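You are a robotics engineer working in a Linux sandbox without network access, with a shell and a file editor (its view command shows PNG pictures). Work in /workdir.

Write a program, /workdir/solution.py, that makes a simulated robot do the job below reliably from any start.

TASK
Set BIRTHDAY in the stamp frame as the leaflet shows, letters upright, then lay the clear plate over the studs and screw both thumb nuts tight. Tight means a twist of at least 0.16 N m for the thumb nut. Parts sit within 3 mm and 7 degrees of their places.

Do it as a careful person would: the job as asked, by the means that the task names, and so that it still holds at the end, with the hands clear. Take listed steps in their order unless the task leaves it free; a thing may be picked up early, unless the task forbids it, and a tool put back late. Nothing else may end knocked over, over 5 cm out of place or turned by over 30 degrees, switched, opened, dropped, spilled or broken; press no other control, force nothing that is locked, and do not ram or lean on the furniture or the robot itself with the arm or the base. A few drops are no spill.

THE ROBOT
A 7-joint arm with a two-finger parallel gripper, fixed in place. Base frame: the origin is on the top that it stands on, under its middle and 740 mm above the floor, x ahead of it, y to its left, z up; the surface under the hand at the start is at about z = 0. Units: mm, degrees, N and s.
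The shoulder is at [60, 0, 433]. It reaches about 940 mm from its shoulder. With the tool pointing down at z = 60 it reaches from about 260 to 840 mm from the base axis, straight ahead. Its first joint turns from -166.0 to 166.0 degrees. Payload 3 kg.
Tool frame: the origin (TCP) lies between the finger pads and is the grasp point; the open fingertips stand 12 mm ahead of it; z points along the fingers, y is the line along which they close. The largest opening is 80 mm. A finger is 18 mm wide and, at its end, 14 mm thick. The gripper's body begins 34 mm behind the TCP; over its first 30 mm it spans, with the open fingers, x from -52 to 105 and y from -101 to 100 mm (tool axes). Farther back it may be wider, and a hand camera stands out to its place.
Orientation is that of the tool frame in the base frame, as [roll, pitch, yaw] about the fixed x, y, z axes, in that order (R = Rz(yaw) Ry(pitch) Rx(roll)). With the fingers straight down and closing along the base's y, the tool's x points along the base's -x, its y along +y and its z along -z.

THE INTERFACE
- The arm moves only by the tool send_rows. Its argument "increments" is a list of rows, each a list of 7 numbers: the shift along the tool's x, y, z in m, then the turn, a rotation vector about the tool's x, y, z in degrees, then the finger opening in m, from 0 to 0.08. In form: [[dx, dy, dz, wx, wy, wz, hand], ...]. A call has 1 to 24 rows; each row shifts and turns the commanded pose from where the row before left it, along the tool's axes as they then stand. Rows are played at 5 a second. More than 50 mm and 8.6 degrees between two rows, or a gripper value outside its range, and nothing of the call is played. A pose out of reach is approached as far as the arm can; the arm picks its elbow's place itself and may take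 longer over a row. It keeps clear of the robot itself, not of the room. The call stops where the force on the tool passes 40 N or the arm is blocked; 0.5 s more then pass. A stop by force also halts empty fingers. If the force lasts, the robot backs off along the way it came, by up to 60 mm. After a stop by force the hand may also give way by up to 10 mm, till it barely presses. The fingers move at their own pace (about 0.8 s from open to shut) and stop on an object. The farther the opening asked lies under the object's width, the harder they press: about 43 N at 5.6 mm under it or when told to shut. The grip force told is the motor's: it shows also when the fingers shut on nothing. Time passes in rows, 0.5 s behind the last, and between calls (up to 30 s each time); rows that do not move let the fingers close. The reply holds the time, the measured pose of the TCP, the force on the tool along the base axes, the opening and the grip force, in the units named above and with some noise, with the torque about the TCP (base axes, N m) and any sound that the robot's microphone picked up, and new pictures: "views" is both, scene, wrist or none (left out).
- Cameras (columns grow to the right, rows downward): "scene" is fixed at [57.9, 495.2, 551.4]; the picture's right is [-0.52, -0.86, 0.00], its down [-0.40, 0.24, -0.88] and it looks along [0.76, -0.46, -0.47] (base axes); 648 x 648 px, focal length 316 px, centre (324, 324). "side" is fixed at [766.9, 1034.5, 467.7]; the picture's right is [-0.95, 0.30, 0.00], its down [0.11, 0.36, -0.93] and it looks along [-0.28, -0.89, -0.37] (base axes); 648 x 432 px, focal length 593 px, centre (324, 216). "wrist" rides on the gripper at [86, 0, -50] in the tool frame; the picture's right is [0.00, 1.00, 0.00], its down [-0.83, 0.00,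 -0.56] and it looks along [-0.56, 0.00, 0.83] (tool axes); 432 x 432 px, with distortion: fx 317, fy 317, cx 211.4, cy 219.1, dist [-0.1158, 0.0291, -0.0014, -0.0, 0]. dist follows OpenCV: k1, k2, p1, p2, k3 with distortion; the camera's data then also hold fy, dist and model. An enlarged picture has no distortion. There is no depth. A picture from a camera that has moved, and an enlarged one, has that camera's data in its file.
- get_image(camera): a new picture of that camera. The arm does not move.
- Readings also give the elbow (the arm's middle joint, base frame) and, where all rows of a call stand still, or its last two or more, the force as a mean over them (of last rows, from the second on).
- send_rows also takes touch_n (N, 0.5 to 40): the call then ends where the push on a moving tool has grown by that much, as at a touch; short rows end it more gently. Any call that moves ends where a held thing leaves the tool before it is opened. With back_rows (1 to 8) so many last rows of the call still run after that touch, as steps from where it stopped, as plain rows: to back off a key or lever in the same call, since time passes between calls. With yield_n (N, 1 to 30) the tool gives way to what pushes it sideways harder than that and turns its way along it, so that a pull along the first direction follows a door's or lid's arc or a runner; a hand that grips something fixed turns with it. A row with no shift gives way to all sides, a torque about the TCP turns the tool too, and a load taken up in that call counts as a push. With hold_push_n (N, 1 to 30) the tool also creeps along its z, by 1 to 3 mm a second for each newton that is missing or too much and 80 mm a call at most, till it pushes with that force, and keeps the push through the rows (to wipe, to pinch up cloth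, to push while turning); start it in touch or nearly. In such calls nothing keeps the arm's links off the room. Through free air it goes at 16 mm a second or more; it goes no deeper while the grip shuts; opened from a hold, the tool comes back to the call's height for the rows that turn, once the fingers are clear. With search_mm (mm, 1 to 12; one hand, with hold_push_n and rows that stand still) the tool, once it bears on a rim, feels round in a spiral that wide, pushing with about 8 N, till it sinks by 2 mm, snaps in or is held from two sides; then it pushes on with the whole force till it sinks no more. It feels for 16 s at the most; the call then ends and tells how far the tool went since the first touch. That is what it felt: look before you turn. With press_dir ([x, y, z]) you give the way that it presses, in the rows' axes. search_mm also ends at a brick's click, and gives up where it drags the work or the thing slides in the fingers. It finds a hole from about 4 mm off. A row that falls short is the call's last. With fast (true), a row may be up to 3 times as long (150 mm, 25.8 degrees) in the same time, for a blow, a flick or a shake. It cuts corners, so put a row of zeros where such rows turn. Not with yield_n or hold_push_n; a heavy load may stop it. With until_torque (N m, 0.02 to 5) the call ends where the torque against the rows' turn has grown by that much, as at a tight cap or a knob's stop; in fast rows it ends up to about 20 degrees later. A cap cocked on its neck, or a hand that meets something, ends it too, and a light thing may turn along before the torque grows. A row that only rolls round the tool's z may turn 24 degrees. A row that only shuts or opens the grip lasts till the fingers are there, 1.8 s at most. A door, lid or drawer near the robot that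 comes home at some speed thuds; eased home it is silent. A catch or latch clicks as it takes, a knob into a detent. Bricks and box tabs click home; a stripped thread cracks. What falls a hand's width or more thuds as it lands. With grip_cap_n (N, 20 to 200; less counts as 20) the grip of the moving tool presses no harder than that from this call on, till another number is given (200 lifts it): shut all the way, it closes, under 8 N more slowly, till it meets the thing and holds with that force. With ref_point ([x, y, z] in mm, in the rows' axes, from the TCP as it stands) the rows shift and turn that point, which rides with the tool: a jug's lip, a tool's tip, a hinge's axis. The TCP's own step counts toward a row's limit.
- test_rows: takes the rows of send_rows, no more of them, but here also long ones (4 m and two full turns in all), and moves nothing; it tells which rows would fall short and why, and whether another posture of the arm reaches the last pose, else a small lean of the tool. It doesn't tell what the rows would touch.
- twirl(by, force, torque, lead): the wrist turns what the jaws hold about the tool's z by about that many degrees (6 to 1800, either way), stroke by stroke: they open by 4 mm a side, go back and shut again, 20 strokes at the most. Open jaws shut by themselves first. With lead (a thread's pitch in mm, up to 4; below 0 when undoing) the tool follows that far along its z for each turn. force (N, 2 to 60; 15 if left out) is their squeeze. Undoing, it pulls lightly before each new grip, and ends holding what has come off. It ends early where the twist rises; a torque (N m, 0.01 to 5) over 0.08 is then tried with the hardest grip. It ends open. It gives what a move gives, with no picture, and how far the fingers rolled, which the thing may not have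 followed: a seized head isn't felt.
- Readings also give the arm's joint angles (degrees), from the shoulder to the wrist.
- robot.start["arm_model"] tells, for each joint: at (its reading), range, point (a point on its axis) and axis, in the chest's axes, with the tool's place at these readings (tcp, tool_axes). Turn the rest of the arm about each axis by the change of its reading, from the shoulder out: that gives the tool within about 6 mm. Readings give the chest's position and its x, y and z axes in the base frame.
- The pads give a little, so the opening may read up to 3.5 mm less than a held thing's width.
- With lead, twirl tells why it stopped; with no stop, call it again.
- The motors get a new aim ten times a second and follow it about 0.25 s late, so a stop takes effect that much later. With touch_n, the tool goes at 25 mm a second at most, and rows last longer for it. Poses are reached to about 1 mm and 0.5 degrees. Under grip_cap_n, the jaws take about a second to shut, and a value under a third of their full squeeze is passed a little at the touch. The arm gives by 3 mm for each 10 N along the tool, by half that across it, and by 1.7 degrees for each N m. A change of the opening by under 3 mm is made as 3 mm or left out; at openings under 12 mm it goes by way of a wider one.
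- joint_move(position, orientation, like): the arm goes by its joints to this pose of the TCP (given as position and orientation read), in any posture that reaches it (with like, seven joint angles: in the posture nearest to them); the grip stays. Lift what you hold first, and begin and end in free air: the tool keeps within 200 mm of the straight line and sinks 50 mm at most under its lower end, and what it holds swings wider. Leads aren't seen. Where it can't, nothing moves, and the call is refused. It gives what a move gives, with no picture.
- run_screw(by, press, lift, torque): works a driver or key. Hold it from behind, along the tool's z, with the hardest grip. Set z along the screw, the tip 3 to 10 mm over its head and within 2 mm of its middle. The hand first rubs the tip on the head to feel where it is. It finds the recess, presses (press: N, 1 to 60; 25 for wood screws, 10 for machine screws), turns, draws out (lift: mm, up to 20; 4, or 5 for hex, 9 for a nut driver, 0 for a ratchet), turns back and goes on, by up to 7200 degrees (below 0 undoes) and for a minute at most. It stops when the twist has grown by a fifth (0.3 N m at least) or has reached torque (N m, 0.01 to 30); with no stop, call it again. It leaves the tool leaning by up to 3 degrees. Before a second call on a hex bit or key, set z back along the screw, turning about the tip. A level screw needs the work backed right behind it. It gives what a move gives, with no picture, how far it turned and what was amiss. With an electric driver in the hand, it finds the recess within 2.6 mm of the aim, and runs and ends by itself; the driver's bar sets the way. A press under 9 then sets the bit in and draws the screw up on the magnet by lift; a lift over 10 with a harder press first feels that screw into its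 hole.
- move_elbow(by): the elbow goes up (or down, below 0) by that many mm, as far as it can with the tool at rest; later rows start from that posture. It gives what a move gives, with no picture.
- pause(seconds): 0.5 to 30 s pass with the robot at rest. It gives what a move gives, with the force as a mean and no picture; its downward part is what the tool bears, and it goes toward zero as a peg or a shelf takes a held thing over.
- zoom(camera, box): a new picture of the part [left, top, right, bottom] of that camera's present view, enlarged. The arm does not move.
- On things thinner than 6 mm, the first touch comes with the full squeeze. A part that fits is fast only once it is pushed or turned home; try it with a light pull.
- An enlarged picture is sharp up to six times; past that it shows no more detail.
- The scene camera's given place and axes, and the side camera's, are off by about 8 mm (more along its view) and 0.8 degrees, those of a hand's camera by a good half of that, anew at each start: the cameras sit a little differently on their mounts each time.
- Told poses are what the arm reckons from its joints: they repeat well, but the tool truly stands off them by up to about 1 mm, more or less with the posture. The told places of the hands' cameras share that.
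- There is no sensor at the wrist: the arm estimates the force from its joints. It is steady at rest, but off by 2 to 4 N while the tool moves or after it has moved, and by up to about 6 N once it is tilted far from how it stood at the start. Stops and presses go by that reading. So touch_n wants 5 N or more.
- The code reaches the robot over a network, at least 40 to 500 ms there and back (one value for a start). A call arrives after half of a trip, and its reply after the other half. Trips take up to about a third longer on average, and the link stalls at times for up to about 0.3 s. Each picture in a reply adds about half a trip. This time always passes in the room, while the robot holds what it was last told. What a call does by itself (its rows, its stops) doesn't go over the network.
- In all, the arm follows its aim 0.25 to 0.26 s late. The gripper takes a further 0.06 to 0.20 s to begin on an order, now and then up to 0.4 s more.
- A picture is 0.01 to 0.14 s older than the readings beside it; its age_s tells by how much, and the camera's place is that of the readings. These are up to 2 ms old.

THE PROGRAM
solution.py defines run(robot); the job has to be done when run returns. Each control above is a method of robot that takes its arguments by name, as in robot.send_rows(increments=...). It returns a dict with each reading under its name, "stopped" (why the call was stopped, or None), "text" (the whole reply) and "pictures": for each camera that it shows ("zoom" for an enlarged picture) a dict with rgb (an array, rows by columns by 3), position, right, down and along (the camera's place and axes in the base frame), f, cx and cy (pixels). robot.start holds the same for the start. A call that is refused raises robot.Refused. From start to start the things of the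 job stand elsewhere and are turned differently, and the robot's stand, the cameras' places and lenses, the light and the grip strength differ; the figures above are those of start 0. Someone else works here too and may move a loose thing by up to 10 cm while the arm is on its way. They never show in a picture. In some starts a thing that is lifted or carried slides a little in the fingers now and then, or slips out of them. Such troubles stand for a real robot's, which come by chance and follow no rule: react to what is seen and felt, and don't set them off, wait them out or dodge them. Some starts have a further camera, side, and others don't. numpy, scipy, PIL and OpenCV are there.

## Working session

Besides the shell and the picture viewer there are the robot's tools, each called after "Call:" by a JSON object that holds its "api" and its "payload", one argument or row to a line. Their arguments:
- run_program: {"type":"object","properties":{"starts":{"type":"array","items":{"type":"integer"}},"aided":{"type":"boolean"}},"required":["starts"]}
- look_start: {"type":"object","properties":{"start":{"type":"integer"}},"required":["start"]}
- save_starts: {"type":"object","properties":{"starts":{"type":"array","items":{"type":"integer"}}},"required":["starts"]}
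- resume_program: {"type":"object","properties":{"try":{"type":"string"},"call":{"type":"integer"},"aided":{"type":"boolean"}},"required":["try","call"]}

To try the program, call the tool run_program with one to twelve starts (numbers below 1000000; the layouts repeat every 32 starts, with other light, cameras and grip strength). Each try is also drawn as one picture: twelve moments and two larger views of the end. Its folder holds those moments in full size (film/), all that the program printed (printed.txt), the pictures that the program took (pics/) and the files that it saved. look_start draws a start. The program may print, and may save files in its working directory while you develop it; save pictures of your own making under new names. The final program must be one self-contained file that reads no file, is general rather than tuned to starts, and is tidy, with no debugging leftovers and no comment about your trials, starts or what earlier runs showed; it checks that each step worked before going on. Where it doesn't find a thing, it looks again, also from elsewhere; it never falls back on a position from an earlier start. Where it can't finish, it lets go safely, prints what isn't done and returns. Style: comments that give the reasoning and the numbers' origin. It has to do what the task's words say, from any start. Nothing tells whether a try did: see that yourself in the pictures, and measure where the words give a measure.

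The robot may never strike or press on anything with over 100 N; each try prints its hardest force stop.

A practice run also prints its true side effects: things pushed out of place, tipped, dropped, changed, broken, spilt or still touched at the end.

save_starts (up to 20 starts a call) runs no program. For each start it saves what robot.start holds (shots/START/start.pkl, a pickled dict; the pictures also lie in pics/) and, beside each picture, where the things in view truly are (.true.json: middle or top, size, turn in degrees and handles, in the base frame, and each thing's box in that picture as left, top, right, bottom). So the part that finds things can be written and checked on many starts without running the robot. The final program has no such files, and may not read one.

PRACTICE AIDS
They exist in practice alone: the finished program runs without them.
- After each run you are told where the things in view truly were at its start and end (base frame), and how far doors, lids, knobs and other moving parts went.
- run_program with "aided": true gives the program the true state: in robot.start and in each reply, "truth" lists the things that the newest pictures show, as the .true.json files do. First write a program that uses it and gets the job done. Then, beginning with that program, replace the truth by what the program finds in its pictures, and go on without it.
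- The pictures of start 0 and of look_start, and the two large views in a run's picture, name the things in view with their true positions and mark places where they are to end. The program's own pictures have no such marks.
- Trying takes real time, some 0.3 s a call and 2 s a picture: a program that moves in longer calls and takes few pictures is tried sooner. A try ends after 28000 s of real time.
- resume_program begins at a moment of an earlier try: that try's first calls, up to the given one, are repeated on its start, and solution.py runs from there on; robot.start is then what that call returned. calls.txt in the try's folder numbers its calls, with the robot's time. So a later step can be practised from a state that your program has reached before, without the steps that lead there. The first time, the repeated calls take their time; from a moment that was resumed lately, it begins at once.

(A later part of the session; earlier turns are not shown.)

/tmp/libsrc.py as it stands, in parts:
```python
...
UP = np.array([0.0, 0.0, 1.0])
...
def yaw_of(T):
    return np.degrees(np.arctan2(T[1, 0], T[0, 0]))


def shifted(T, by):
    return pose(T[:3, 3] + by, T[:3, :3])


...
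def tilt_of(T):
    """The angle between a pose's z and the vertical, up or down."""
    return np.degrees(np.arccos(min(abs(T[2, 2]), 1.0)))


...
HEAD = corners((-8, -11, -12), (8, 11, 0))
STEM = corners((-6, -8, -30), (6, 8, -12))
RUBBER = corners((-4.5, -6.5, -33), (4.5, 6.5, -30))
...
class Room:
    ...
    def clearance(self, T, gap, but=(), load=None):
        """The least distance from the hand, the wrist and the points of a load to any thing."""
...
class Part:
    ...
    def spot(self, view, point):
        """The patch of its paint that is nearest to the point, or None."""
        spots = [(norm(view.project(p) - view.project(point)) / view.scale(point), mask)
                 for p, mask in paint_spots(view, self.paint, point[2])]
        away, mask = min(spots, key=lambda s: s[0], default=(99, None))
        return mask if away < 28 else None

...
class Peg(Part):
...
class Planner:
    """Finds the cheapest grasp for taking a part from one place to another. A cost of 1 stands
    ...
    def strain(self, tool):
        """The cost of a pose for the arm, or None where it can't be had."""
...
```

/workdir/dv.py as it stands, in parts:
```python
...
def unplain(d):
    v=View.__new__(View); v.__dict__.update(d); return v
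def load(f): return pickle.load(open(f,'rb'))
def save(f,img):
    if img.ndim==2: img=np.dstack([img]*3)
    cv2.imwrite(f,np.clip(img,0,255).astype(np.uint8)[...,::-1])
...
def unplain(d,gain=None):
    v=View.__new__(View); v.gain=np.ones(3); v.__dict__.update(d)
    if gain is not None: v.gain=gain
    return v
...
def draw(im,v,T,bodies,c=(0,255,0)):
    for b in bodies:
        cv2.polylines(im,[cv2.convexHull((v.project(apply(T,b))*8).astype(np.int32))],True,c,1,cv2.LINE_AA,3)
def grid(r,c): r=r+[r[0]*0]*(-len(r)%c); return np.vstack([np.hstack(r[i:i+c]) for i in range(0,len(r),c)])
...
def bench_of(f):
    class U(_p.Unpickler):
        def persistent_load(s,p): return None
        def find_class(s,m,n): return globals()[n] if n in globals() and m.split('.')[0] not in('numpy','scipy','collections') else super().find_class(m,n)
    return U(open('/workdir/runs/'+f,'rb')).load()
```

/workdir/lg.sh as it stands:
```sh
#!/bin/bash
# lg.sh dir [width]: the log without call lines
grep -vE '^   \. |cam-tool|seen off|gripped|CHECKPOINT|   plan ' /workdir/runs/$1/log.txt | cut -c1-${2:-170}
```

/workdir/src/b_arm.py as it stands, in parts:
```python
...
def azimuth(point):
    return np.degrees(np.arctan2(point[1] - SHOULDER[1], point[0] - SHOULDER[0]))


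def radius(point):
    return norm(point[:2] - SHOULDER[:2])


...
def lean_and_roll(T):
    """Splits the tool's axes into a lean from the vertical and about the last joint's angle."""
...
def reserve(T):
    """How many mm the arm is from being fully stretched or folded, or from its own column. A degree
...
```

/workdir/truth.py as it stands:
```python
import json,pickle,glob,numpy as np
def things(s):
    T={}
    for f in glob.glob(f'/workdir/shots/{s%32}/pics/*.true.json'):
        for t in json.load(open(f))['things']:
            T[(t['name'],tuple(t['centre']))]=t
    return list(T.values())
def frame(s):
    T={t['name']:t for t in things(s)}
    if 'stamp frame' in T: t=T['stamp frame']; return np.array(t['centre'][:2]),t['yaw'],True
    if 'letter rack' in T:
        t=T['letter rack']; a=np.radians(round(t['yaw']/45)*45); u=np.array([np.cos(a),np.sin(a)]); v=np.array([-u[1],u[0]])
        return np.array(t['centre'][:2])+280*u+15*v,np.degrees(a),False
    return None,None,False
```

View /workdir/runs/035_start26/film.png

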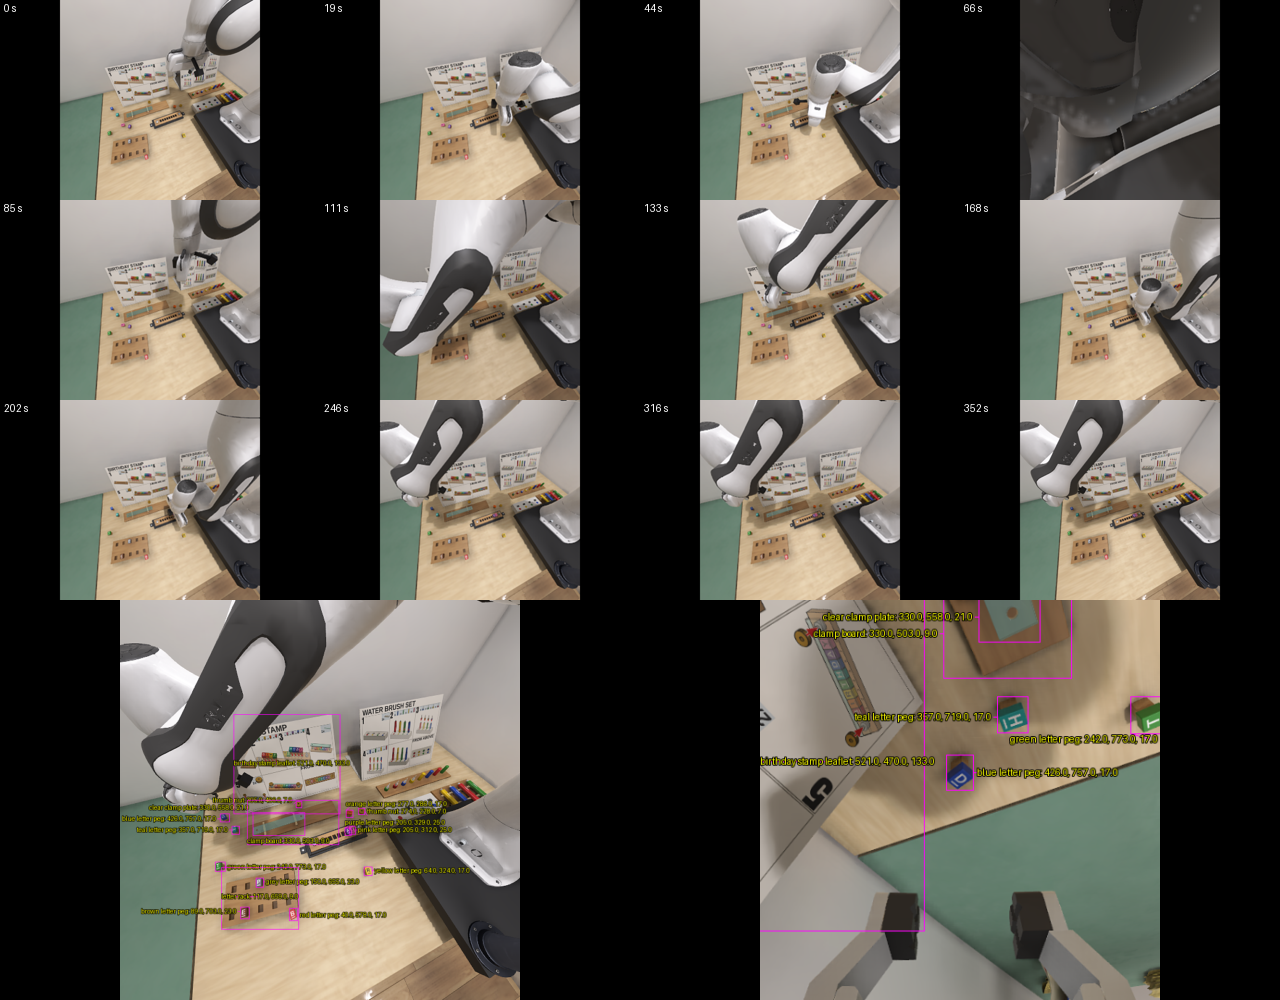

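```bash
cd /workdir && cat > /tmp/p26.py <<'E'
from dv import *
import time as _time
b=bench_of('035_start26/ck82.pkl')
peg=b.pegs[5]
print(peg.T[:3,3],yaw_of(peg.T),radius(peg.T[:3,3]),azimuth(peg.T[:3,3]))
for n,(bx,_) in b.room.things.items():
    if n in('leaflets','wall'):
        for T,h in bx: print(n,T[:3,3],h,yaw_of(T))
P=Planner(b.room,peg)
rows=[]
for k,g in enumerate(peg.grasps):
    tool=peg.T@g.tool
    if tool[2,2]>-0.6: continue
    spare=min(reserve(tool),reserve(shifted(tool,55*UP)))
    if spare<-15: continue
    cl={n:round(b.room.clearance(tool,g.width+6,tuple(set(b.room.things)-{n,'stand'})),1) for n in('leaflets','wall','table','peg H')}
    rows.append((round(g.cost,1),g.width,g.tool[:3,3].round(1).tolist(),int(tilt_of(tool)),'spare',int(spare),'roll',int(lean_and_roll(tool)[1]),P.strain(tool),cl))
for r in rows[:70]: print(r)
E
PYTHONPATH=/workdir:$PYTHONPATH python3 /tmp/p26.py; grep "^   \. 1[4-7]" runs/035_start26/log.txt | tail -5
```

```text
[427.93 758.14  33.  ] 107.21381411136718 842.7002416580425 64.11220493321355
leaflets [603.39 471.73  74.51] [220.   101.5  163.92] -90.10004490367884
leaflets [ 595.51 -103.26   79.52] [325.   110.   163.92] -90.10004490367884
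wall [ 973.76  471.08 1000.  ] [2000.   353.5 1000. ] -90.10004490367884
(0, 22, [-6.1, 0.0, -0.9], 50, 'spare', -5, 'roll', -43, None, {'leaflets': np.float64(-38.5), 'wall': np.float64(64.9), 'table': np.float64(-21.3), 'peg H': np.float64(17.9)})
(0.1, 22, [-4.5, 0.0, 1.1], 50, 'spare', -5, 'roll', -43, None, {'leaflets': np.float64(-39.8), 'wall': np.float64(65.4), 'table': np.float64(-19.4), 'peg H': np.float64(17.9)})
(0.1, 22, [-7.7, 0.0, -2.8], 50, 'spare', -5, 'roll', -43, None, {'leaflets': np.float64(-37.3), 'wall': np.float64(64.4), 'table': np.float64(-23.2), 'peg H': np.float64(17.9)})
(0.7, 22, [-8.4, 0.0, 1.1], 50, 'spare', -3, 'roll', -43, None, {'leaflets': np.float64(-40.5), 'wall': np.float64(64.2), 'table': np.float64(-19.4), 'peg H': np.float64(20.9)})
(0.9, 22, [-6.5, 0.0, 3.4], 50, 'spare', -3, 'roll', -43, None, {'leaflets': np.float64(-42.0), 'wall': np.float64(64.8), 'table': np.float64(-17.1), 'peg H': np.float64(20.9)})
(0.9, 22, [-10.4, 0.0, -1.2], 50, 'spare', -3, 'roll', -43, None, {'leaflets': np.float64(-39.0), 'wall': np.float64(63.7), 'table': np.float64(-21.7), 'peg H': np.float64(20.9)})
(2.0, 22, [-10.7, 0.0, 3.0], 50, 'spare', -1, 'roll', -43, None, {'leaflets': np.float64(-42.4), 'wall': np.float64(63.5), 'table': np.float64(-17.4), 'peg H': np.float64(23.9)})
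(0, 22, [-5.1, 0.0, 0.1], 40, 'spare', -8, 'roll', -43, None, {'leaflets': np.float64(-31.1), 'wall': np.float64(68.0), 'table': np.float64(-2.2), 'peg H': np.float64(20.5)})
(0.1, 22, [-3.2, 0.0, 1.7], 40, 'spare', -8, 'roll', -43, None, {'leaflets': np.float64(-29.7), 'wall': np.float64(68.5), 'table': np.float64(-0.6), 'peg H': np.float64(20.5)})
(0.1, 22, [-7.1, 0.0, -1.5], 40, 'spare', -7, 'roll', -43, None, {'leaflets': np.float64(-32.5), 'wall': np.float64(67.4), 'table': np.float64(-3.8), 'peg H': np.float64(20.5)})
(0.7, 22, [-7.1, 0.0, 2.4], 40, 'spare', -6, 'roll', -43, None, {'leaflets': np.float64(-30.2), 'wall': np.float64(67.4), 'table': np.float64(0.1), 'peg H': np.float64(23.5)})
(0.9, 22, [-4.8, 0.0, 4.4], 40, 'spare', -6, 'roll', -43, None, {'leaflets': np.float64(-30.4), 'wall': np.float64(68.1), 'table': np.float64(2.0), 'peg H': np.float64(23.5)})
(0.9, 22, [-9.4, 0.0, 0.5], 40, 'spare', -5, 'roll', -43, None, {'leaflets': np.float64(-31.9), 'wall': np.float64(66.7), 'table': np.float64(-1.8), 'peg H': np.float64(23.5)})
(2.0, 22, [-9.0, 0.0, 4.7], 40, 'spare', -4, 'roll', -43, None, {'leaflets': np.float64(-31.4), 'wall': np.float64(66.8), 'table': np.float64(2.4), 'peg H': np.float64(26.5)})
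(0.1, 22, [-6.2, 0.0, -0.3], 30, 'spare', -14, 'roll', -43, None, {'leaflets': np.float64(-34.1), 'wall': np.float64(71.2), 'table': np.float64(16.6), 'peg H': np.float64(23.9)})
(0.7, 22, [-5.5, 0.0, 3.5], 30, 'spare', -13, 'roll', -43, None, {'leaflets': np.float64(-31.7), 'wall': np.float64(71.4), 'table': np.float64(20.4), 'peg H': np.float64(26.9)})
(0.9, 22, [-2.9, 0.0, 5.0], 30, 'spare', -14, 'roll', -43, None, {'leaflets': np.float64(-30.2), 'wall': np.float64(72.2), 'table': np.float64(21.9), 'peg H': np.float64(26.9)})
(0.9, 22, [-8.1, 0.0, 2.0], 30, 'spare', -12, 'roll', -43, None, {'leaflets': np.float64(-33.2), 'wall': np.float64(70.6), 'table': np.float64(18.9), 'peg H': np.float64(26.9)})
(2.0, 22, [-7.0, 0.0, 6.1], 30, 'spare', -11, 'roll', -43, None, {'leaflets': np.float64(-30.6), 'wall': np.float64(71.0), 'table': np.float64(23.0), 'peg H': np.float64(29.0)})
(0, 22, [-4.6, 0.0, 0.6], 35, 'spare', -11, 'roll', -43, None, {'leaflets': np.float64(-35.4), 'wall': np.float64(69.8), 'table': np.float64(7.7), 'peg H': np.float64(22.1)})
(0.1, 22, [-2.5, 0.0, 2.0], 35, 'spare', -12, 'roll', -43, None, {'leaflets': np.float64(-36.2), 'wall': np.float64(70.4), 'table': np.float64(9.2), 'peg H': np.float64(22.1)})
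(0.1, 22, [-6.6, 0.0, -0.9], 35, 'spare', -10, 'roll', -43, None, {'leaflets': np.float64(-34.6), 'wall': np.float64(69.2), 'table': np.float64(6.3), 'peg H': np.float64(22.1)})
(0.7, 22, [-6.3, 0.0, 3.0], 35, 'spare', -9, 'roll', -43, None, {'leaflets': np.float64(-37.5), 'wall': np.float64(69.3), 'table': np.float64(10.2), 'peg H': np.float64(25.1)})
(0.9, 22, [-3.9, 0.0, 4.7], 35, 'spare', -10, 'roll', -43, None, {'leaflets': np.float64(-35.9), 'wall': np.float64(70.0), 'table': np.float64(11.9), 'peg H': np.float64(25.1)})
(0.9, 22, [-8.8, 0.0, 1.3], 35, 'spare', -8, 'roll', -43, None, {'leaflets': np.float64(-36.8), 'wall': np.float64(68.6), 'table': np.float64(8.5), 'peg H': np.float64(25.1)})
(2.0, 22, [-8.0, 0.0, 5.5], 35, 'spare', -7, 'roll', -43, None, {'leaflets': np.float64(-36.5), 'wall': np.float64(68.8), 'table': np.float64(12.6), 'peg H': np.float64(28.1)})
(0.1, 22, [-6.2, 0.0, -0.3], 30, 'spare', -14, 'roll', -223, None, {'leaflets': np.float64(-6.1), 'wall': np.float64(71.2), 'table': np.float64(17.8), 'peg H': np.float64(23.9)})
(0.7, 22, [-5.5, 0.0, 3.5], 30, 'spare', -13, 'roll', -223, None, {'leaflets': np.float64(-4.6), 'wall': np.float64(71.4), 'table': np.float64(21.6), 'peg H': np.float64(26.9)})
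(0.9, 22, [-8.1, 0.0, 2.0], 30, 'spare', -12, 'roll', -223, None, {'leaflets': np.float64(-6.6), 'wall': np.float64(70.6), 'table': np.float64(20.1), 'peg H': np.float64(26.9)})
(0.9, 22, [-2.9, 0.0, 5.0], 30, 'spare', -14, 'roll', -223, None, {'leaflets': np.float64(-2.6), 'wall': np.float64(72.2), 'table': np.float64(23.1), 'peg H': np.float64(26.9)})
(2.0, 22, [-7.0, 0.0, 6.1], 30, 'spare', -11, 'roll', -223, None, {'leaflets': np.float64(-4.6), 'wall': np.float64(71.0), 'table': np.float64(24.2), 'peg H': np.float64(29.0)})
(0, 22, [-5.1, 0.0, 0.1], 40, 'spare', -8, 'roll', -223, None, {'leaflets': np.float64(-11.1), 'wall': np.float64(68.0), 'table': np.float64(18.2), 'peg H': np.float64(20.5)})
(0.1, 22, [-7.1, 0.0, -1.5], 40, 'spare', -7, 'roll', -223, None, {'leaflets': np.float64(-10.9), 'wall': np.float64(67.4), 'table': np.float64(16.5), 'peg H': np.float64(20.5)})
(0.1, 22, [-3.2, 0.0, 1.7], 40, 'spare', -8, 'roll', -223, None, {'leaflets': np.float64(-10.2), 'wall': np.float64(68.5), 'table': np.float64(19.8), 'peg H': np.float64(20.5)})
(0.7, 22, [-7.1, 0.0, 2.4], 40, 'spare', -6, 'roll', -223, None, {'leaflets': np.float64(-11.1), 'wall': np.float64(67.4), 'table': np.float64(20.4), 'peg H': np.float64(23.5)})
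(0.9, 22, [-9.4, 0.0, 0.5], 40, 'spare', -5, 'roll', -223, None, {'leaflets': np.float64(-12.2), 'wall': np.float64(66.7), 'table': np.float64(18.5), 'peg H': np.float64(23.5)})
(0.9, 22, [-4.8, 0.0, 4.4], 40, 'spare', -6, 'roll', -223, None, {'leaflets': np.float64(-9.9), 'wall': np.float64(68.1), 'table': np.float64(22.4), 'peg H': np.float64(23.5)})
(2.0, 22, [-9.0, 0.0, 4.7], 40, 'spare', -4, 'roll', -223, None, {'leaflets': np.float64(-10.7), 'wall': np.float64(66.8), 'table': np.float64(22.7), 'peg H': np.float64(26.5)})
(0, 22, [-6.1, 0.0, -0.9], 50, 'spare', -5, 'roll', -223, None, {'leaflets': np.float64(-18.7), 'wall': np.float64(64.9), 'table': np.float64(17.5), 'peg H': np.float64(17.9)})
(0.1, 22, [-7.7, 0.0, -2.8], 50, 'spare', -5, 'roll', -223, None, {'leaflets': np.float64(-19.7), 'wall': np.float64(64.4), 'table': np.float64(15.6), 'peg H': np.float64(17.9)})
(0.1, 22, [-4.5, 0.0, 1.1], 50, 'spare', -5, 'roll', -223, None, {'leaflets': np.float64(-16.7), 'wall': np.float64(65.4), 'table': np.float64(19.4), 'peg H': np.float64(17.9)})
(0.7, 22, [-8.4, 0.0, 1.1], 50, 'spare', -3, 'roll', -223, None, {'leaflets': np.float64(-19.2), 'wall': np.float64(64.2), 'table': np.float64(19.5), 'peg H': np.float64(20.9)})
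(0.9, 22, [-10.4, 0.0, -1.2], 50, 'spare', -3, 'roll', -223, None, {'leaflets': np.float64(-21.7), 'wall': np.float64(63.7), 'table': np.float64(17.2), 'peg H': np.float64(20.9)})
(0.9, 22, [-6.5, 0.0, 3.4], 50, 'spare', -3, 'roll', -223, None, {'leaflets': np.float64(-18.2), 'wall': np.float64(64.8), 'table': np.float64(21.8), 'peg H': np.float64(20.9)})
(2.0, 22, [-10.7, 0.0, 3.0], 50, 'spare', -1, 'roll', -223, None, {'leaflets': np.float64(-21.2), 'wall': np.float64(63.5), 'table': np.float64(21.4), 'peg H': np.float64(23.9)})
(0, 22, [-4.6, 0.0, 0.6], 35, 'spare', -11, 'roll', -223, None, {'leaflets': np.float64(-8.2), 'wall': np.float64(69.8), 'table': np.float64(18.6), 'peg H': np.float64(22.1)})
(0.1, 22, [-6.6, 0.0, -0.9], 35, 'spare', -10, 'roll', -223, None, {'leaflets': np.float64(-9.9), 'wall': np.float64(69.2), 'table': np.float64(17.1), 'peg H': np.float64(22.1)})
(0.1, 22, [-2.5, 0.0, 2.0], 35, 'spare', -12, 'roll', -223, None, {'leaflets': np.float64(-7.0), 'wall': np.float64(70.4), 'table': np.float64(20.0), 'peg H': np.float64(22.1)})
(0.7, 22, [-6.3, 0.0, 3.0], 35, 'spare', -9, 'roll', -223, None, {'leaflets': np.float64(-8.2), 'wall': np.float64(69.3), 'table': np.float64(21.0), 'peg H': np.float64(25.1)})
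(0.9, 22, [-8.8, 0.0, 1.3], 35, 'spare', -8, 'roll', -223, None, {'leaflets': np.float64(-9.9), 'wall': np.float64(68.6), 'table': np.float64(19.3), 'peg H': np.float64(25.1)})
(0.9, 22, [-3.9, 0.0, 4.7], 35, 'spare', -10, 'roll', -223, None, {'leaflets': np.float64(-6.5), 'wall': np.float64(70.0), 'table': np.float64(22.7), 'peg H': np.float64(25.1)})
(2.0, 22, [-8.0, 0.0, 5.5], 35, 'spare', -7, 'roll', -223, None, {'leaflets': np.float64(-8.2), 'wall': np.float64(68.8), 'table': np.float64(23.5), 'peg H': np.float64(28.1)})
(0.3, 16, [0.0, 5.1, 0.1], 40, 'spare', -12, 'roll', -132, None, {'leaflets': np.float64(22.8), 'wall': np.float64(142.0), 'table': np.float64(18.2), 'peg H': np.float64(-0.8)})
(0.4, 16, [0.0, 7.1, -1.5], 40, 'spare', -11, 'roll', -132, None, {'leaflets': np.float64(23.3), 'wall': np.float64(143.8), 'table': np.float64(16.5), 'peg H': np.float64(-1.5)})
(0.4, 16, [0.0, 3.2, 1.7], 40, 'spare', -12, 'roll', -132, None, {'leaflets': np.float64(22.3), 'wall': np.float64(140.1), 'table': np.float64(19.8), 'peg H': np.float64(0.5)})
(1.0, 16, [0.0, 7.1, 2.4], 40, 'spare', -10, 'roll', -132, None, {'leaflets': np.float64(25.6), 'wall': np.float64(143.8), 'table': np.float64(20.4), 'peg H': np.float64(1.2)})
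(1.2, 16, [0.0, 9.4, 0.5], 40, 'spare', -9, 'roll', -132, None, {'leaflets': np.float64(26.3), 'wall': np.float64(146.0), 'table': np.float64(18.5), 'peg H': np.float64(-0.3)})
(1.2, 16, [0.0, 4.8, 4.4], 40, 'spare', -11, 'roll', -132, None, {'leaflets': np.float64(25.0), 'wall': np.float64(141.6), 'table': np.float64(22.4), 'peg H': np.float64(3.1)})
(2.3, 16, [0.0, 9.0, 4.7], 40, 'spare', -8, 'roll', -132, None, {'leaflets': np.float64(28.5), 'wall': np.float64(145.6), 'table': np.float64(22.7), 'peg H': np.float64(3.5)})
(0.3, 16, [0.0, 6.1, -0.9], 50, 'spare', -10, 'roll', -132, None, {'leaflets': np.float64(28.8), 'wall': np.float64(160.2), 'table': np.float64(17.5), 'peg H': np.float64(-8.9)})
(0.4, 16, [0.0, 7.7, -2.8], 50, 'spare', -9, 'roll', -132, None, {'leaflets': np.float64(28.9), 'wall': np.float64(161.7), 'table': np.float64(15.6), 'peg H': np.float64(-10.7)})
(0.4, 16, [0.0, 4.5, 1.1], 50, 'spare', -10, 'roll', -132, None, {'leaflets': np.float64(28.7), 'wall': np.float64(158.7), 'table': np.float64(19.4), 'peg H': np.float64(-8.0)})
(1.0, 16, [0.0, 8.4, 1.1], 50, 'spare', -7, 'roll', -132, None, {'leaflets': np.float64(31.7), 'wall': np.float64(162.4), 'table': np.float64(19.5), 'peg H': np.float64(-7.7)})
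(1.2, 16, [0.0, 10.4, -1.2], 50, 'spare', -7, 'roll', -132, None, {'leaflets': np.float64(31.8), 'wall': np.float64(164.2), 'table': np.float64(17.2), 'peg H': np.float64(-9.7)})
(1.2, 16, [0.0, 6.5, 3.4], 50, 'spare', -8, 'roll', -132, None, {'leaflets': np.float64(31.6), 'wall': np.float64(160.6), 'table': np.float64(21.8), 'peg H': np.float64(-5.9)})
(2.3, 16, [0.0, 10.7, 3.0], 50, 'spare', -5, 'roll', -132, None, {'leaflets': np.float64(34.6), 'wall': np.float64(164.6), 'table': np.float64(21.4), 'peg H': np.float64(-6.7)})
(0.4, 16, [0.0, 6.6, -0.9], 35, 'spare', -14, 'roll', -132, None, {'leaflets': np.float64(20.1), 'wall': np.float64(135.3), 'table': np.float64(17.1), 'peg H': np.float64(3.7)})
(1.0, 16, [0.0, 6.3, 3.0], 35, 'spare', -13, 'roll', -132, None, {'leaflets': np.float64(22.2), 'wall': np.float64(135.0), 'table': np.float64(21.0), 'peg H': np.float64(7.6)})
(1.2, 16, [0.0, 8.8, 1.3], 35, 'spare', -12, 'roll', -132, None, {'leaflets': np.float64(23.1), 'wall': np.float64(137.3), 'table': np.float64(19.3), 'peg H': np.float64(5.9)})
(1.2, 16, [0.0, 3.9, 4.7], 35, 'spare', -14, 'roll', -132, None, {'leaflets': np.float64(21.3), 'wall': np.float64(132.6), 'table': np.float64(22.7), 'peg H': np.float64(9.3)})
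   . 168 pause 0 {'seconds': 0.5} t337.7 p[390.4, 678.3, 219.7] o[-179.9, 10.2, -116.2] F[1.5, 1.3, 0.2] Mz0.07 g34.2/0.0 q[59, 46, 5, 84, -6, 39, 3]  
   . 169 get_image
   . 170 zoom
   . 171 send_ 1  t350.8 p[390.4, 678.3, 219.7] o[-179.9, 10.2, -116.2] F[1.4, 1.2, 0.4] Mz0.09 g34.2/0.0 q[59, 46, 5, 84, -6, 39, 3]  
   . 172 send_ 1  t351.9 p[390.4, 678.3, 219.7] o[-179.9, 10.2, -116.2] F[1.5, 1.4, 0.3] Mz0.09 g34.2/0.1 q[59, 46, 5, 84, -6, 39, 3]  
```

```bash
cd /workdir && for s in 20 22 24 25 27 30 13 17; do echo "=== $s"; ./lg.sh 035_start$s 130 | grep "TROUBLE\|FORCED\|UNTWIST\|found plate" | grep -v "forced drop"; done; echo; grep -o "^[0-9]* \|brown letter peg[^;]*" runs/035_start31/truth.txt | paste -s | tr '\t' ' ' | sed 's/\([0-9]*\)  brown letter peg/\n\1 /g' | cut -c1-60 | awk '{k=$2 $3 $4; if(k!=p) print; p=k}'
```

```text
=== 20
found plate [380.97 508.04  24.  ] 89.60055389719406
FORCED DROP peg Y [222.1 384.8  82.8] 8 16
FORCED DROP peg D [255.6 302.5  86.9] 8 8
FORCED DROP peg H [244.7 570.8 108.4] 4 16
FORCED DROP peg T [191.  412.4  83.6] 5 13
FORCED DROP peg B [255.5 385.1  85.7] 9 9
UNTWIST [38.5, 29.9, 25.9, 151.7, 93.8, -12.4, -91.8]
=== 22
found plate [390.22 430.22  24.  ] 88.2936741856092
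FORCED DROP peg Y [ 95.  400.5  83.6] 8 31
UNTWIST [47.9, 25.9, 17.2, 156.3, 83.0, -7.6, -19.7]
FORCED DROP peg D [165.6 355.4  83.9] 4 32
FORCED DROP peg T [239.9 323.9  83.4] 8 14
FORCED DROP peg I [254.4 318.  107.8] 6 11
FORCED DROP peg B [344.3 561.6 108. ] 3 15
TROUBLE the first nut is not where it was
TROUBLE the first nut is not where it was
=== 24
found plate [663.34 124.71  24.  ] 44.973089742211485
FORCED DROP peg Y [401.3  40.2  84.1] 9 9
FORCED DROP peg T [451.4  90.2  82.6] 30 34
FORCED DROP peg I [487.6 175.6  83.6] 5 11
FORCED DROP peg B [473.1 148.7  81.9] 4 9
=== 25
found plate [264.2  488.78  24.  ] 48.499480422299484
FORCED DROP peg B [420.9 244.9 107.8] 3 24
FORCED DROP peg R [146.2 404.7 107.5] 8 35
FORCED DROP peg H [482.5 561.3 107.8] 11 16
FORCED DROP peg D [518.5 624.3 105.5] 8 56
FORCED DROP peg A [491.6 475.1 108.2] 8 20
=== 27
found plate [380.42 457.78  24.  ] 90.02680769196783
FORCED DROP peg A [210.6 392.   82.4] 6 15
FORCED DROP peg D [160.1 316.6  83.3] 5 19
FORCED DROP peg I [287.1 388.  108.8] 8 16
FORCED DROP plate [254.8 247.5  79.8] 5 9
found plate [308.85 348.55   6.  ] 93.37540426954583
FORCED DROP second nut [313.3 229.8  71.3] 4 15
=== 30
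found plate [330.46 507.64  24.  ] 89.7523729089229
FORCED DROP peg H [205.3 319.3  86.6] 30 31
FORCED DROP peg T [205.5 334.1  82.4] 13 13
TROUBLE the arm was stopped: stopped in row 1: the held thing left the tool; the commanded pose is now the measured one
FORCED DROP peg I [149.3 444.5  83.3] 5 12
TROUBLE the arm was stopped: stopped in row 14: the held thing left the tool; the commanded pose is now the measured one
FORCED DROP plate [236.9 344.   74.1] 3 9
found plate [261.23 453.98   6.  ] 88.92726933345568
TROUBLE the fingers met something 6 mm short of the plate
found plate [261.05 454.08   6.  ] 88.68597329214137
TROUBLE the plate has moved
TROUBLE the plate has moved
TROUBLE the plate has moved
TROUBLE the fingers met something 5 mm short of the plate
found plate [-51.41 490.43   6.  ] 97.92169595983475
UNTWIST [92.1, 28.3, -11.6, 151.9, 82.7, 5.4, -90.6]
TROUBLE the plate has slid too far in the fingers
FORCED DROP first nut [271.4 286.4  81.6] 11 23
=== 13
found plate [413.61 545.65  24.  ] 44.0137207038673
FORCED DROP peg B [514.8 306.9 107.8] 3 15
FORCED DROP peg R [601.7 470.5 108.4] 11 21
FORCED DROP peg H [258.5 423.3 108.5] 3 36
FORCED DROP peg D [648.1 428.5 109. ] 3 12
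FORCED DROP peg A [530.1 131.5 108.8] 3 44
=== 17
found plate [706.34 306.49  24.  ] 175.40529201074557
FORCED DROP peg B [767.4 155.4  82.3] 26 26
FORCED DROP plate [756.8 258.1  84.5] 8 31
found plate [720.22 286.41  15.  ] 126.80383654950248
FORCED DROP second nut [534.5 255.8  69. ] 8 31

1  [207.0, 593.0, 23.0] -90.0 0 
544  [207.0, 592.0, 23.0] -91.0 0 
545  [207.0, 592.0, 37.0] -91.0 0 
546  [47.0, 568.0, 71.0] -60.0 53 
547  [47.0, 568.0, 72.0] -60.0 53 
549  [47.0, 568.0, 35.0] -60.0 53 
550  [48.0, 569.0, 26.0] -60.0 53 
551  [39.0, 565.0, 10.0] -60.0 80 
581  [36.0, 565.0, 11.0] -59.0 91 
582  [25.0, 556.0, 10.0] -53.0 80 
583  [25.0, 555.0, 10.0] -55.0 80 
```

```bash
cd /workdir && cat > /tmp/p28.py <<'E'
from dv import *
ims=[]
for f in ('035_start28/fallen144.pkl',):
    name,views,point,fits=load('runs/'+f)
    T,score=fits[0]; print(name,point,T,score)
    for d in views:
        v=unplain(d); im=v.rgb.copy(); ims.append(im.copy()); draw(im,v,T,(HEAD,STEM,RUBBER)); ims.append(im)
save('pics/a.png',grid(ims[::2]+ims[1::2],3))
E
PYTHONPATH=/workdir:$PYTHONPATH python3 /tmp/p28.py; grep -n "" runs/035_start28/log.txt | sed -n '/MOVE peg I stage cost 3.7/,/TROUBLE/p' | head -20 | cut -c1-260; grep "^14[0-9] " runs/035_start28/truth.txt | grep -o "orange[^;]*" | tail -1
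```

```text
peg I [563.92 171.39  20.  ] [[  0.12  -0.48   0.87 571.57]
 [  0.07   0.88   0.48 175.55]
 [ -0.99   0.     0.14   9.99]
 [  0.     0.     0.     1.  ]] 0.8020320779909982
185:MOVE peg I stage cost 3.7 width 22 tool in part [-13.79   0.    -3.57] lean 1 4 start 1.6 end 0.1 place 0.0 cpu 30
186:   . 145 send_ 17  t241.5 p[567.0, 172.7, 77.8] o[179.8, -2.1, -151.2] F[-0.8, -1.8, -1.1] Mz0.01 g28.1/0.0 q[15, 38, 2, 124, -5, 19, -6]  
187:   . 146 pause 0 {'seconds': 0.5} t242.9 p[567.0, 172.8, 77.9] o[179.8, -2.1, -151.3] F[-0.9, -1.8, -1.1] Mz0.01 g28.1/0.0 q[15, 38, 2, 124, -5, 19, -6]  
188:   . 147 zoom
189:   seen off [0. 0. 0.] [0. 0. 0.]
190:   . 148 send_ 5  t245.2 p[566.4, 173.1, 44.8] o[179.8, -2.1, -151.3] F[-0.6, -0.7, -1.1] Mz0.16 g28.1/0.1 q[16, 43, 2, 121, -5, 17, -5]  
191:   . 149 send_ 2  t246.4 p[566.8, 173.1, 45.1] o[179.8, -2.1, -150.8] F[-1.3, -1.6, -0.3] Mz0.13 g28.1/0.0 q[16, 43, 2, 121, -5, 17, -6]  
192:   . 150 send_ 7 {'touch_n': 8} t248.5 p[567.4, 173.5, 30.4] o[179.8, -2.1, -150.8] F[-1.3, -0.1, 0.5] Mz-0.02 g28.1/0.1 q[16, 45, 1, 120, -5, 16, -6] stopped in row 6: the force on the tool changed by as much as was asked; the commanded pose now lies on t
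193:TROUBLE the fingers met something 7 mm short of the peg I
orange letter peg [557.0, 168.0, 8.0] -151.0 84
```

```bash
cd /workdir && ./lg.sh 035_start30 170 | sed -n '/FORCED DROP plate/,/laid/p'; grep -o "^[0-9]* \|clear clamp plate[^;]*" runs/035_start30/truth.txt | paste -s | tr '\t' ' ' | sed 's/\([0-9]*\)  clear clamp plate/\n\1 /g' | cut -c1-60 | awk '{k=$2 $3 $4; if(k!=p) print; p=k}' | head -30; echo; ./lg.sh 035_start22 170 | grep -B3 -A3 "first nut is not"
```

```text
FORCED DROP plate [236.9 344.   74.1] 3 9
TROUBLE forced drop
found plate [261.23 453.98   6.  ] 88.92726933345568
MOVE plate stage cost 3.7 width 30 tool in part [-5.  0.  7.] lean 0 0 start 1.7 end 0.5 place 0.0 cpu 76
TROUBLE the fingers met something 6 mm short of the plate
found plate [261.05 454.08   6.  ] 88.68597329214137
MOVE plate stage cost 4.0 width 30 tool in part [5. 0. 7.] lean 0 0 start 1.7 end 0.5 place 0.0 cpu 101
TROUBLE the plate has moved
MOVE plate stage cost 3.6 width 30 tool in part [-5.  0.  7.] lean 0 0 start 1.6 end 0.5 place 0.0 cpu 124
   held plate across -2.66 y 0.01 ray 4.02 pivot 0.2 met 0.85 SLID
MOVE plate final cost 1.6 width 30 tool in part [-25.   0.   7.] lean 0 0 start 0.5 end 0.0 place 0.0 cpu 126
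TROUBLE the plate has moved
MOVE plate final cost 1.6 width 30 tool in part [-25.   0.   7.] lean 0 0 start 0.5 end 0.0 place 0.0 cpu 128
TROUBLE the plate has moved
MOVE plate final cost 1.6 width 30 tool in part [-25.   0.   7.] lean 0 0 start 0.5 end 0.0 place 0.0 cpu 130
TROUBLE the fingers met something 5 mm short of the plate
found plate [-51.41 490.43   6.  ] 97.92169595983475
MOVE plate final cost 1.6 width 30 tool in part [-25.   0.   7.] lean 0 0 start 0.5 end 0.0 place 0.0 cpu 136
UNTWIST [92.1, 28.3, -11.6, 151.9, 82.7, 5.4, -90.6]
   held plate across 5.13 y -0.10 ray 2.04 pivot 7.0 met 0.88 SLID
TROUBLE the plate has slid too far in the fingers
   held plate across 0.08 y 0.01 ray 1.31 pivot 0.1 met 0.80 
MOVE plate final cost 1.6 width 30 tool in part [-25.   0.   7.] lean 0 0 start 0.5 end 0.0 place 0.0 cpu 139
   held plate across -0.35 y -0.01 ray -0.18 pivot 0.3 met 0.95 
   frame at 0 [-0.92 -0.85  0.  ] 0.08 met 0.89
   feel (0, 0) before [ 0.29 -0.1  -0.63] after [0.49 0.1 ] depth 14.5 [-0.1, 1.1, 3.1]
   laid [ 0.55  1.07 -0.32  0.55  0.16  0.71] met 0.86
1  [330.0, 508.0, 21.0] -90.0 0 
424  [329.0, 508.0, 21.0] -90.0 0 
425  [329.0, 507.0, 35.0] -90.0 0 
426  [298.0, 460.0, 59.0] -90.0 0 
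427  [261.0, 454.0, 3.0] -91.0 180 
468  [260.0, 454.0, 3.0] -91.0 180 
469  [261.0, 454.0, 18.0] -91.0 180 
470  [4.0, 462.0, 48.0] -83.0 180 
473  [4.0, 459.0, 11.0] -83.0 178 
474  [4.0, 459.0, 4.0] -83.0 178 
490  [-51.0, 491.0, 3.0] -82.0 180 
515  [-50.0, 491.0, 3.0] -82.0 180 
516  [-50.0, 491.0, 18.0] -82.0 180 
517  [52.0, 402.0, 64.0] -172.0 180 
518  [205.0, 322.0, 74.0] 90.0 180 
519  [205.0, 322.0, 371.0] 90.0 180 
520  [205.0, 322.0, 370.0] 90.0 180 
521  [205.0, 322.0, 69.0] 90.0 173 
524  [205.0, 322.0, 84.0] 89.0 173 
525  [-47.0, 494.0, 48.0] -138.0 178 
528  [-47.0, 494.0, 11.0] -138.0 178 
529  [-47.0, 494.0, 3.0] -138.0 179 
539  [-47.0, 494.0, 19.0] -138.0 180 
540  [206.0, 323.0, 75.0] 90.0 180 
544  [205.0, 324.0, 62.0] 90.0 180 
545  [205.0, 323.0, 62.0] 90.0 180 
546  [204.0, 324.0, 62.0] 90.0 180 
547  [205.0, 323.0, 61.0] 90.0 180 
548  [205.0, 323.0, 44.0] 90.0 180 
746  [204.0, 323.0, 44.0] 89.0 180 

   feel (0, 0) before [-0.38  0.44 -0.03] after [-0.08 -0.16] depth 13.9 [-0.9, 0.4, -0.8]
   laid [1.16 0.6  1.36 1.15 1.15 0.15] met 0.84
MOVE first nut final cost 1.7 width 23 tool in part [2.33 0.   3.69] lean 14 14 start 0.4 end 0.9 place 0.0 cpu 53
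TROUBLE the first nut is not where it was
found first nut [328.5   86.75   6.  ] 0 0
MOVE first nut final cost 1.9 width 23 tool in part [3.8  0.   3.16] lean 25 25 start 0.8 end 0.6 place 0.0 cpu 57
TROUBLE the first nut is not where it was
found first nut [328.42  86.91   6.  ] 0 0
MOVE first nut final cost 2.0 width 23 tool in part [2.33 0.   3.69] lean 14 14 start 0.6 end 0.9 place 0.0 cpu 61
   held first nut across -0.12 y -0.09 ray -0.12 pivot 0.9 met 1.00 
```

```bash
cd /workdir && ls runs/035_start31/fallen*; cat > /tmp/p31.py <<'E'
from dv import *
ims=[]
import sys
f=[f for f in sorted(glob.glob('runs/035_start31/fallen5*.pkl'))][0]
name,views,point,fits=load(f)
T,score=fits[0]; print(f,name,point,T,score)
peg=Peg('I')
for d in views:
    v=unplain(d); im=v.rgb.copy(); ims.append(im.copy()); m=peg.spot(v,point); im[m>0]=(im[m>0]*0.5+(0,0,120)); draw(im,v,T,(HEAD,STEM,RUBBER)); ims.append(im)
save('pics/a.png',grid(ims[::2]+ims[1::2],3))
E
PYTHONPATH=/workdir:$PYTHONPATH python3 /tmp/p31.py; grep "^53[0-9] " runs/035_start31/truth.txt | grep -o "orange[^;]*" | tail -1
```

```text
runs/035_start31/fallen184.pkl
runs/035_start31/fallen213.pkl
runs/035_start31/fallen289.pkl
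runs/035_start31/fallen315.pkl
runs/035_start31/fallen341.pkl
runs/035_start31/fallen364.pkl
runs/035_start31/fallen399.pkl
runs/035_start31/fallen521.pkl
runs/035_start31/fallen536.pkl
runs/035_start31/fallen567.pkl
runs/035_start31/fallen598.pkl
runs/035_start31/fallen521.pkl peg I [106.57 570.86  20.  ] None 0
orange letter peg [104.0, 593.0, 10.0] -174.0 80Traceback (most recent call last):
  File "/tmp/p31.py", line 9, in <module>
    v=unplain(d); im=v.rgb.copy(); ims.append(im.copy()); m=peg.spot(v,point); im[m>0]=(im[m>0]*0.5+(0,0,120)); draw(im,v,T,(HEAD,STEM,RUBBER)); ims.append(im)
                                                                                                                ~~~~^^^^^^^^^^^^^^^^^^^^^^^^^^^
  File "/workdir/dv.py", line 35, in draw
    cv2.polylines(im,[cv2.convexHull((v.project(apply(T,b))*8).astype(np.int32))],True,c,1,cv2.LINE_AA,3)
                                                ~~~~~^^^^^
  File "libsrc", line 82, in apply
TypeError: 'NoneType' object is not subscriptable
```

```bash
cd /workdir && ./lg.sh 035_start31 150 | sed -n '/FORCED DROP peg I/,/SOCKET/p' | head -20; cat > /tmp/p31.py <<'E'
from dv import *
ims=[]
peg=Peg('I')
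for f in ('521','536'):
    name,views,point,fits=load('runs/035_start31/fallen%s.pkl'%f)
    T,score=fits[0]; print(f,name,point,None if T is None else T[:3,3],score,len(views))
    for d in views:
        v=unplain(d); im=v.rgb.copy(); m=peg.spot(v,point)
        cv2.drawContours(im,cv2.findContours(m,cv2.RETR_LIST,cv2.CHAIN_APPROX_NONE)[0],-1,(0,0,255),1)
        if T is not None: draw(im,v,T,(HEAD,STEM,RUBBER))
        ims.append(im)
save('pics/a.png',grid(ims,3))
E
PYTHONPATH=/workdir:$PYTHONPATH python3 /tmp/p31.py
```

```text
FORCED DROP peg I [177.5 477.9  83.5] 4 13
TROUBLE forced drop
   fits peg I [(0.56, 118), (0.61, 53), (0.42, 88), (0.4, 91), (0.36, 93), (0.39, 85), (0.43, 66), (0.4, 106)]
found peg I [221.07 592.63  18.97] -90 53
MOVE peg I stage cost 1.6 width 16 tool in part [0.   4.59 0.55] lean 17 35 start 0.4 end 0.9 place 0.0 cpu 100
   held peg I across -6.70 y -0.01 ray 4.19 pivot -14.0 met 0.00 
   fits peg I [(0.79, 80), (0.5, 100), (0.42, 80), (0.39, 96), (0.5, 100), (0.79, 80), (0.79, 80), (0.5, 100)]
found peg I [103.86 589.65  10.49] -175 80
MOVE peg I stage cost 2.5 width 16 tool in part [ 0.    6.13 -0.86] lean 29 50 start 1.0 end 1.2 place 0.0 cpu 105
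   held peg I across 0.46 y -0.06 ray 0.07 pivot -0.6 met 1.00 
   fits peg I [(0.55, 100), (0.79, 81), (0.55, 100), (0.79, 81), (0.55, 100), (0.78, 81), (0.34, 100), (0.43, 89)]
found peg I [ 63.35 583.19   9.75] 123 81
MOVE peg I stage cost 2.3 width 16 tool in part [0.   4.   0.93] lean 50 29 start 1.3 end 0.7 place 0.0 cpu 109
   held peg I across -0.19 y 0.21 ray -1.95 pivot -3.6 met 1.00 
found peg I [ 52.36 572.17  13.5 ] 121 0
MOVE peg I final cost 2.2 width 16 tool in part [0. 0. 2.] lean 0 0 start 0.0 end 1.9 place 1.4 cpu 111
   held peg I across 0.11 y -0.05 ray -3.21 pivot 1.1 met 0.95 
   frame at -42.5 [ 0.14 -0.82  0.  ] -2.11 met 0.64
   feel (0, 0) before [-0.17  0.   -0.13] after [0.03 0.2 ] depth 10.1 [-0.6, 0.0, -0.6]
   height [ 0.    0.01 -0.84] free [-0.9   0.02  0.3 ]
521 peg I [106.57 570.86  20.  ] None 0 1
536 peg I [209.23 601.48  20.  ] [205.57 592.68  30.8 ] 0.6145772064830245 2
```

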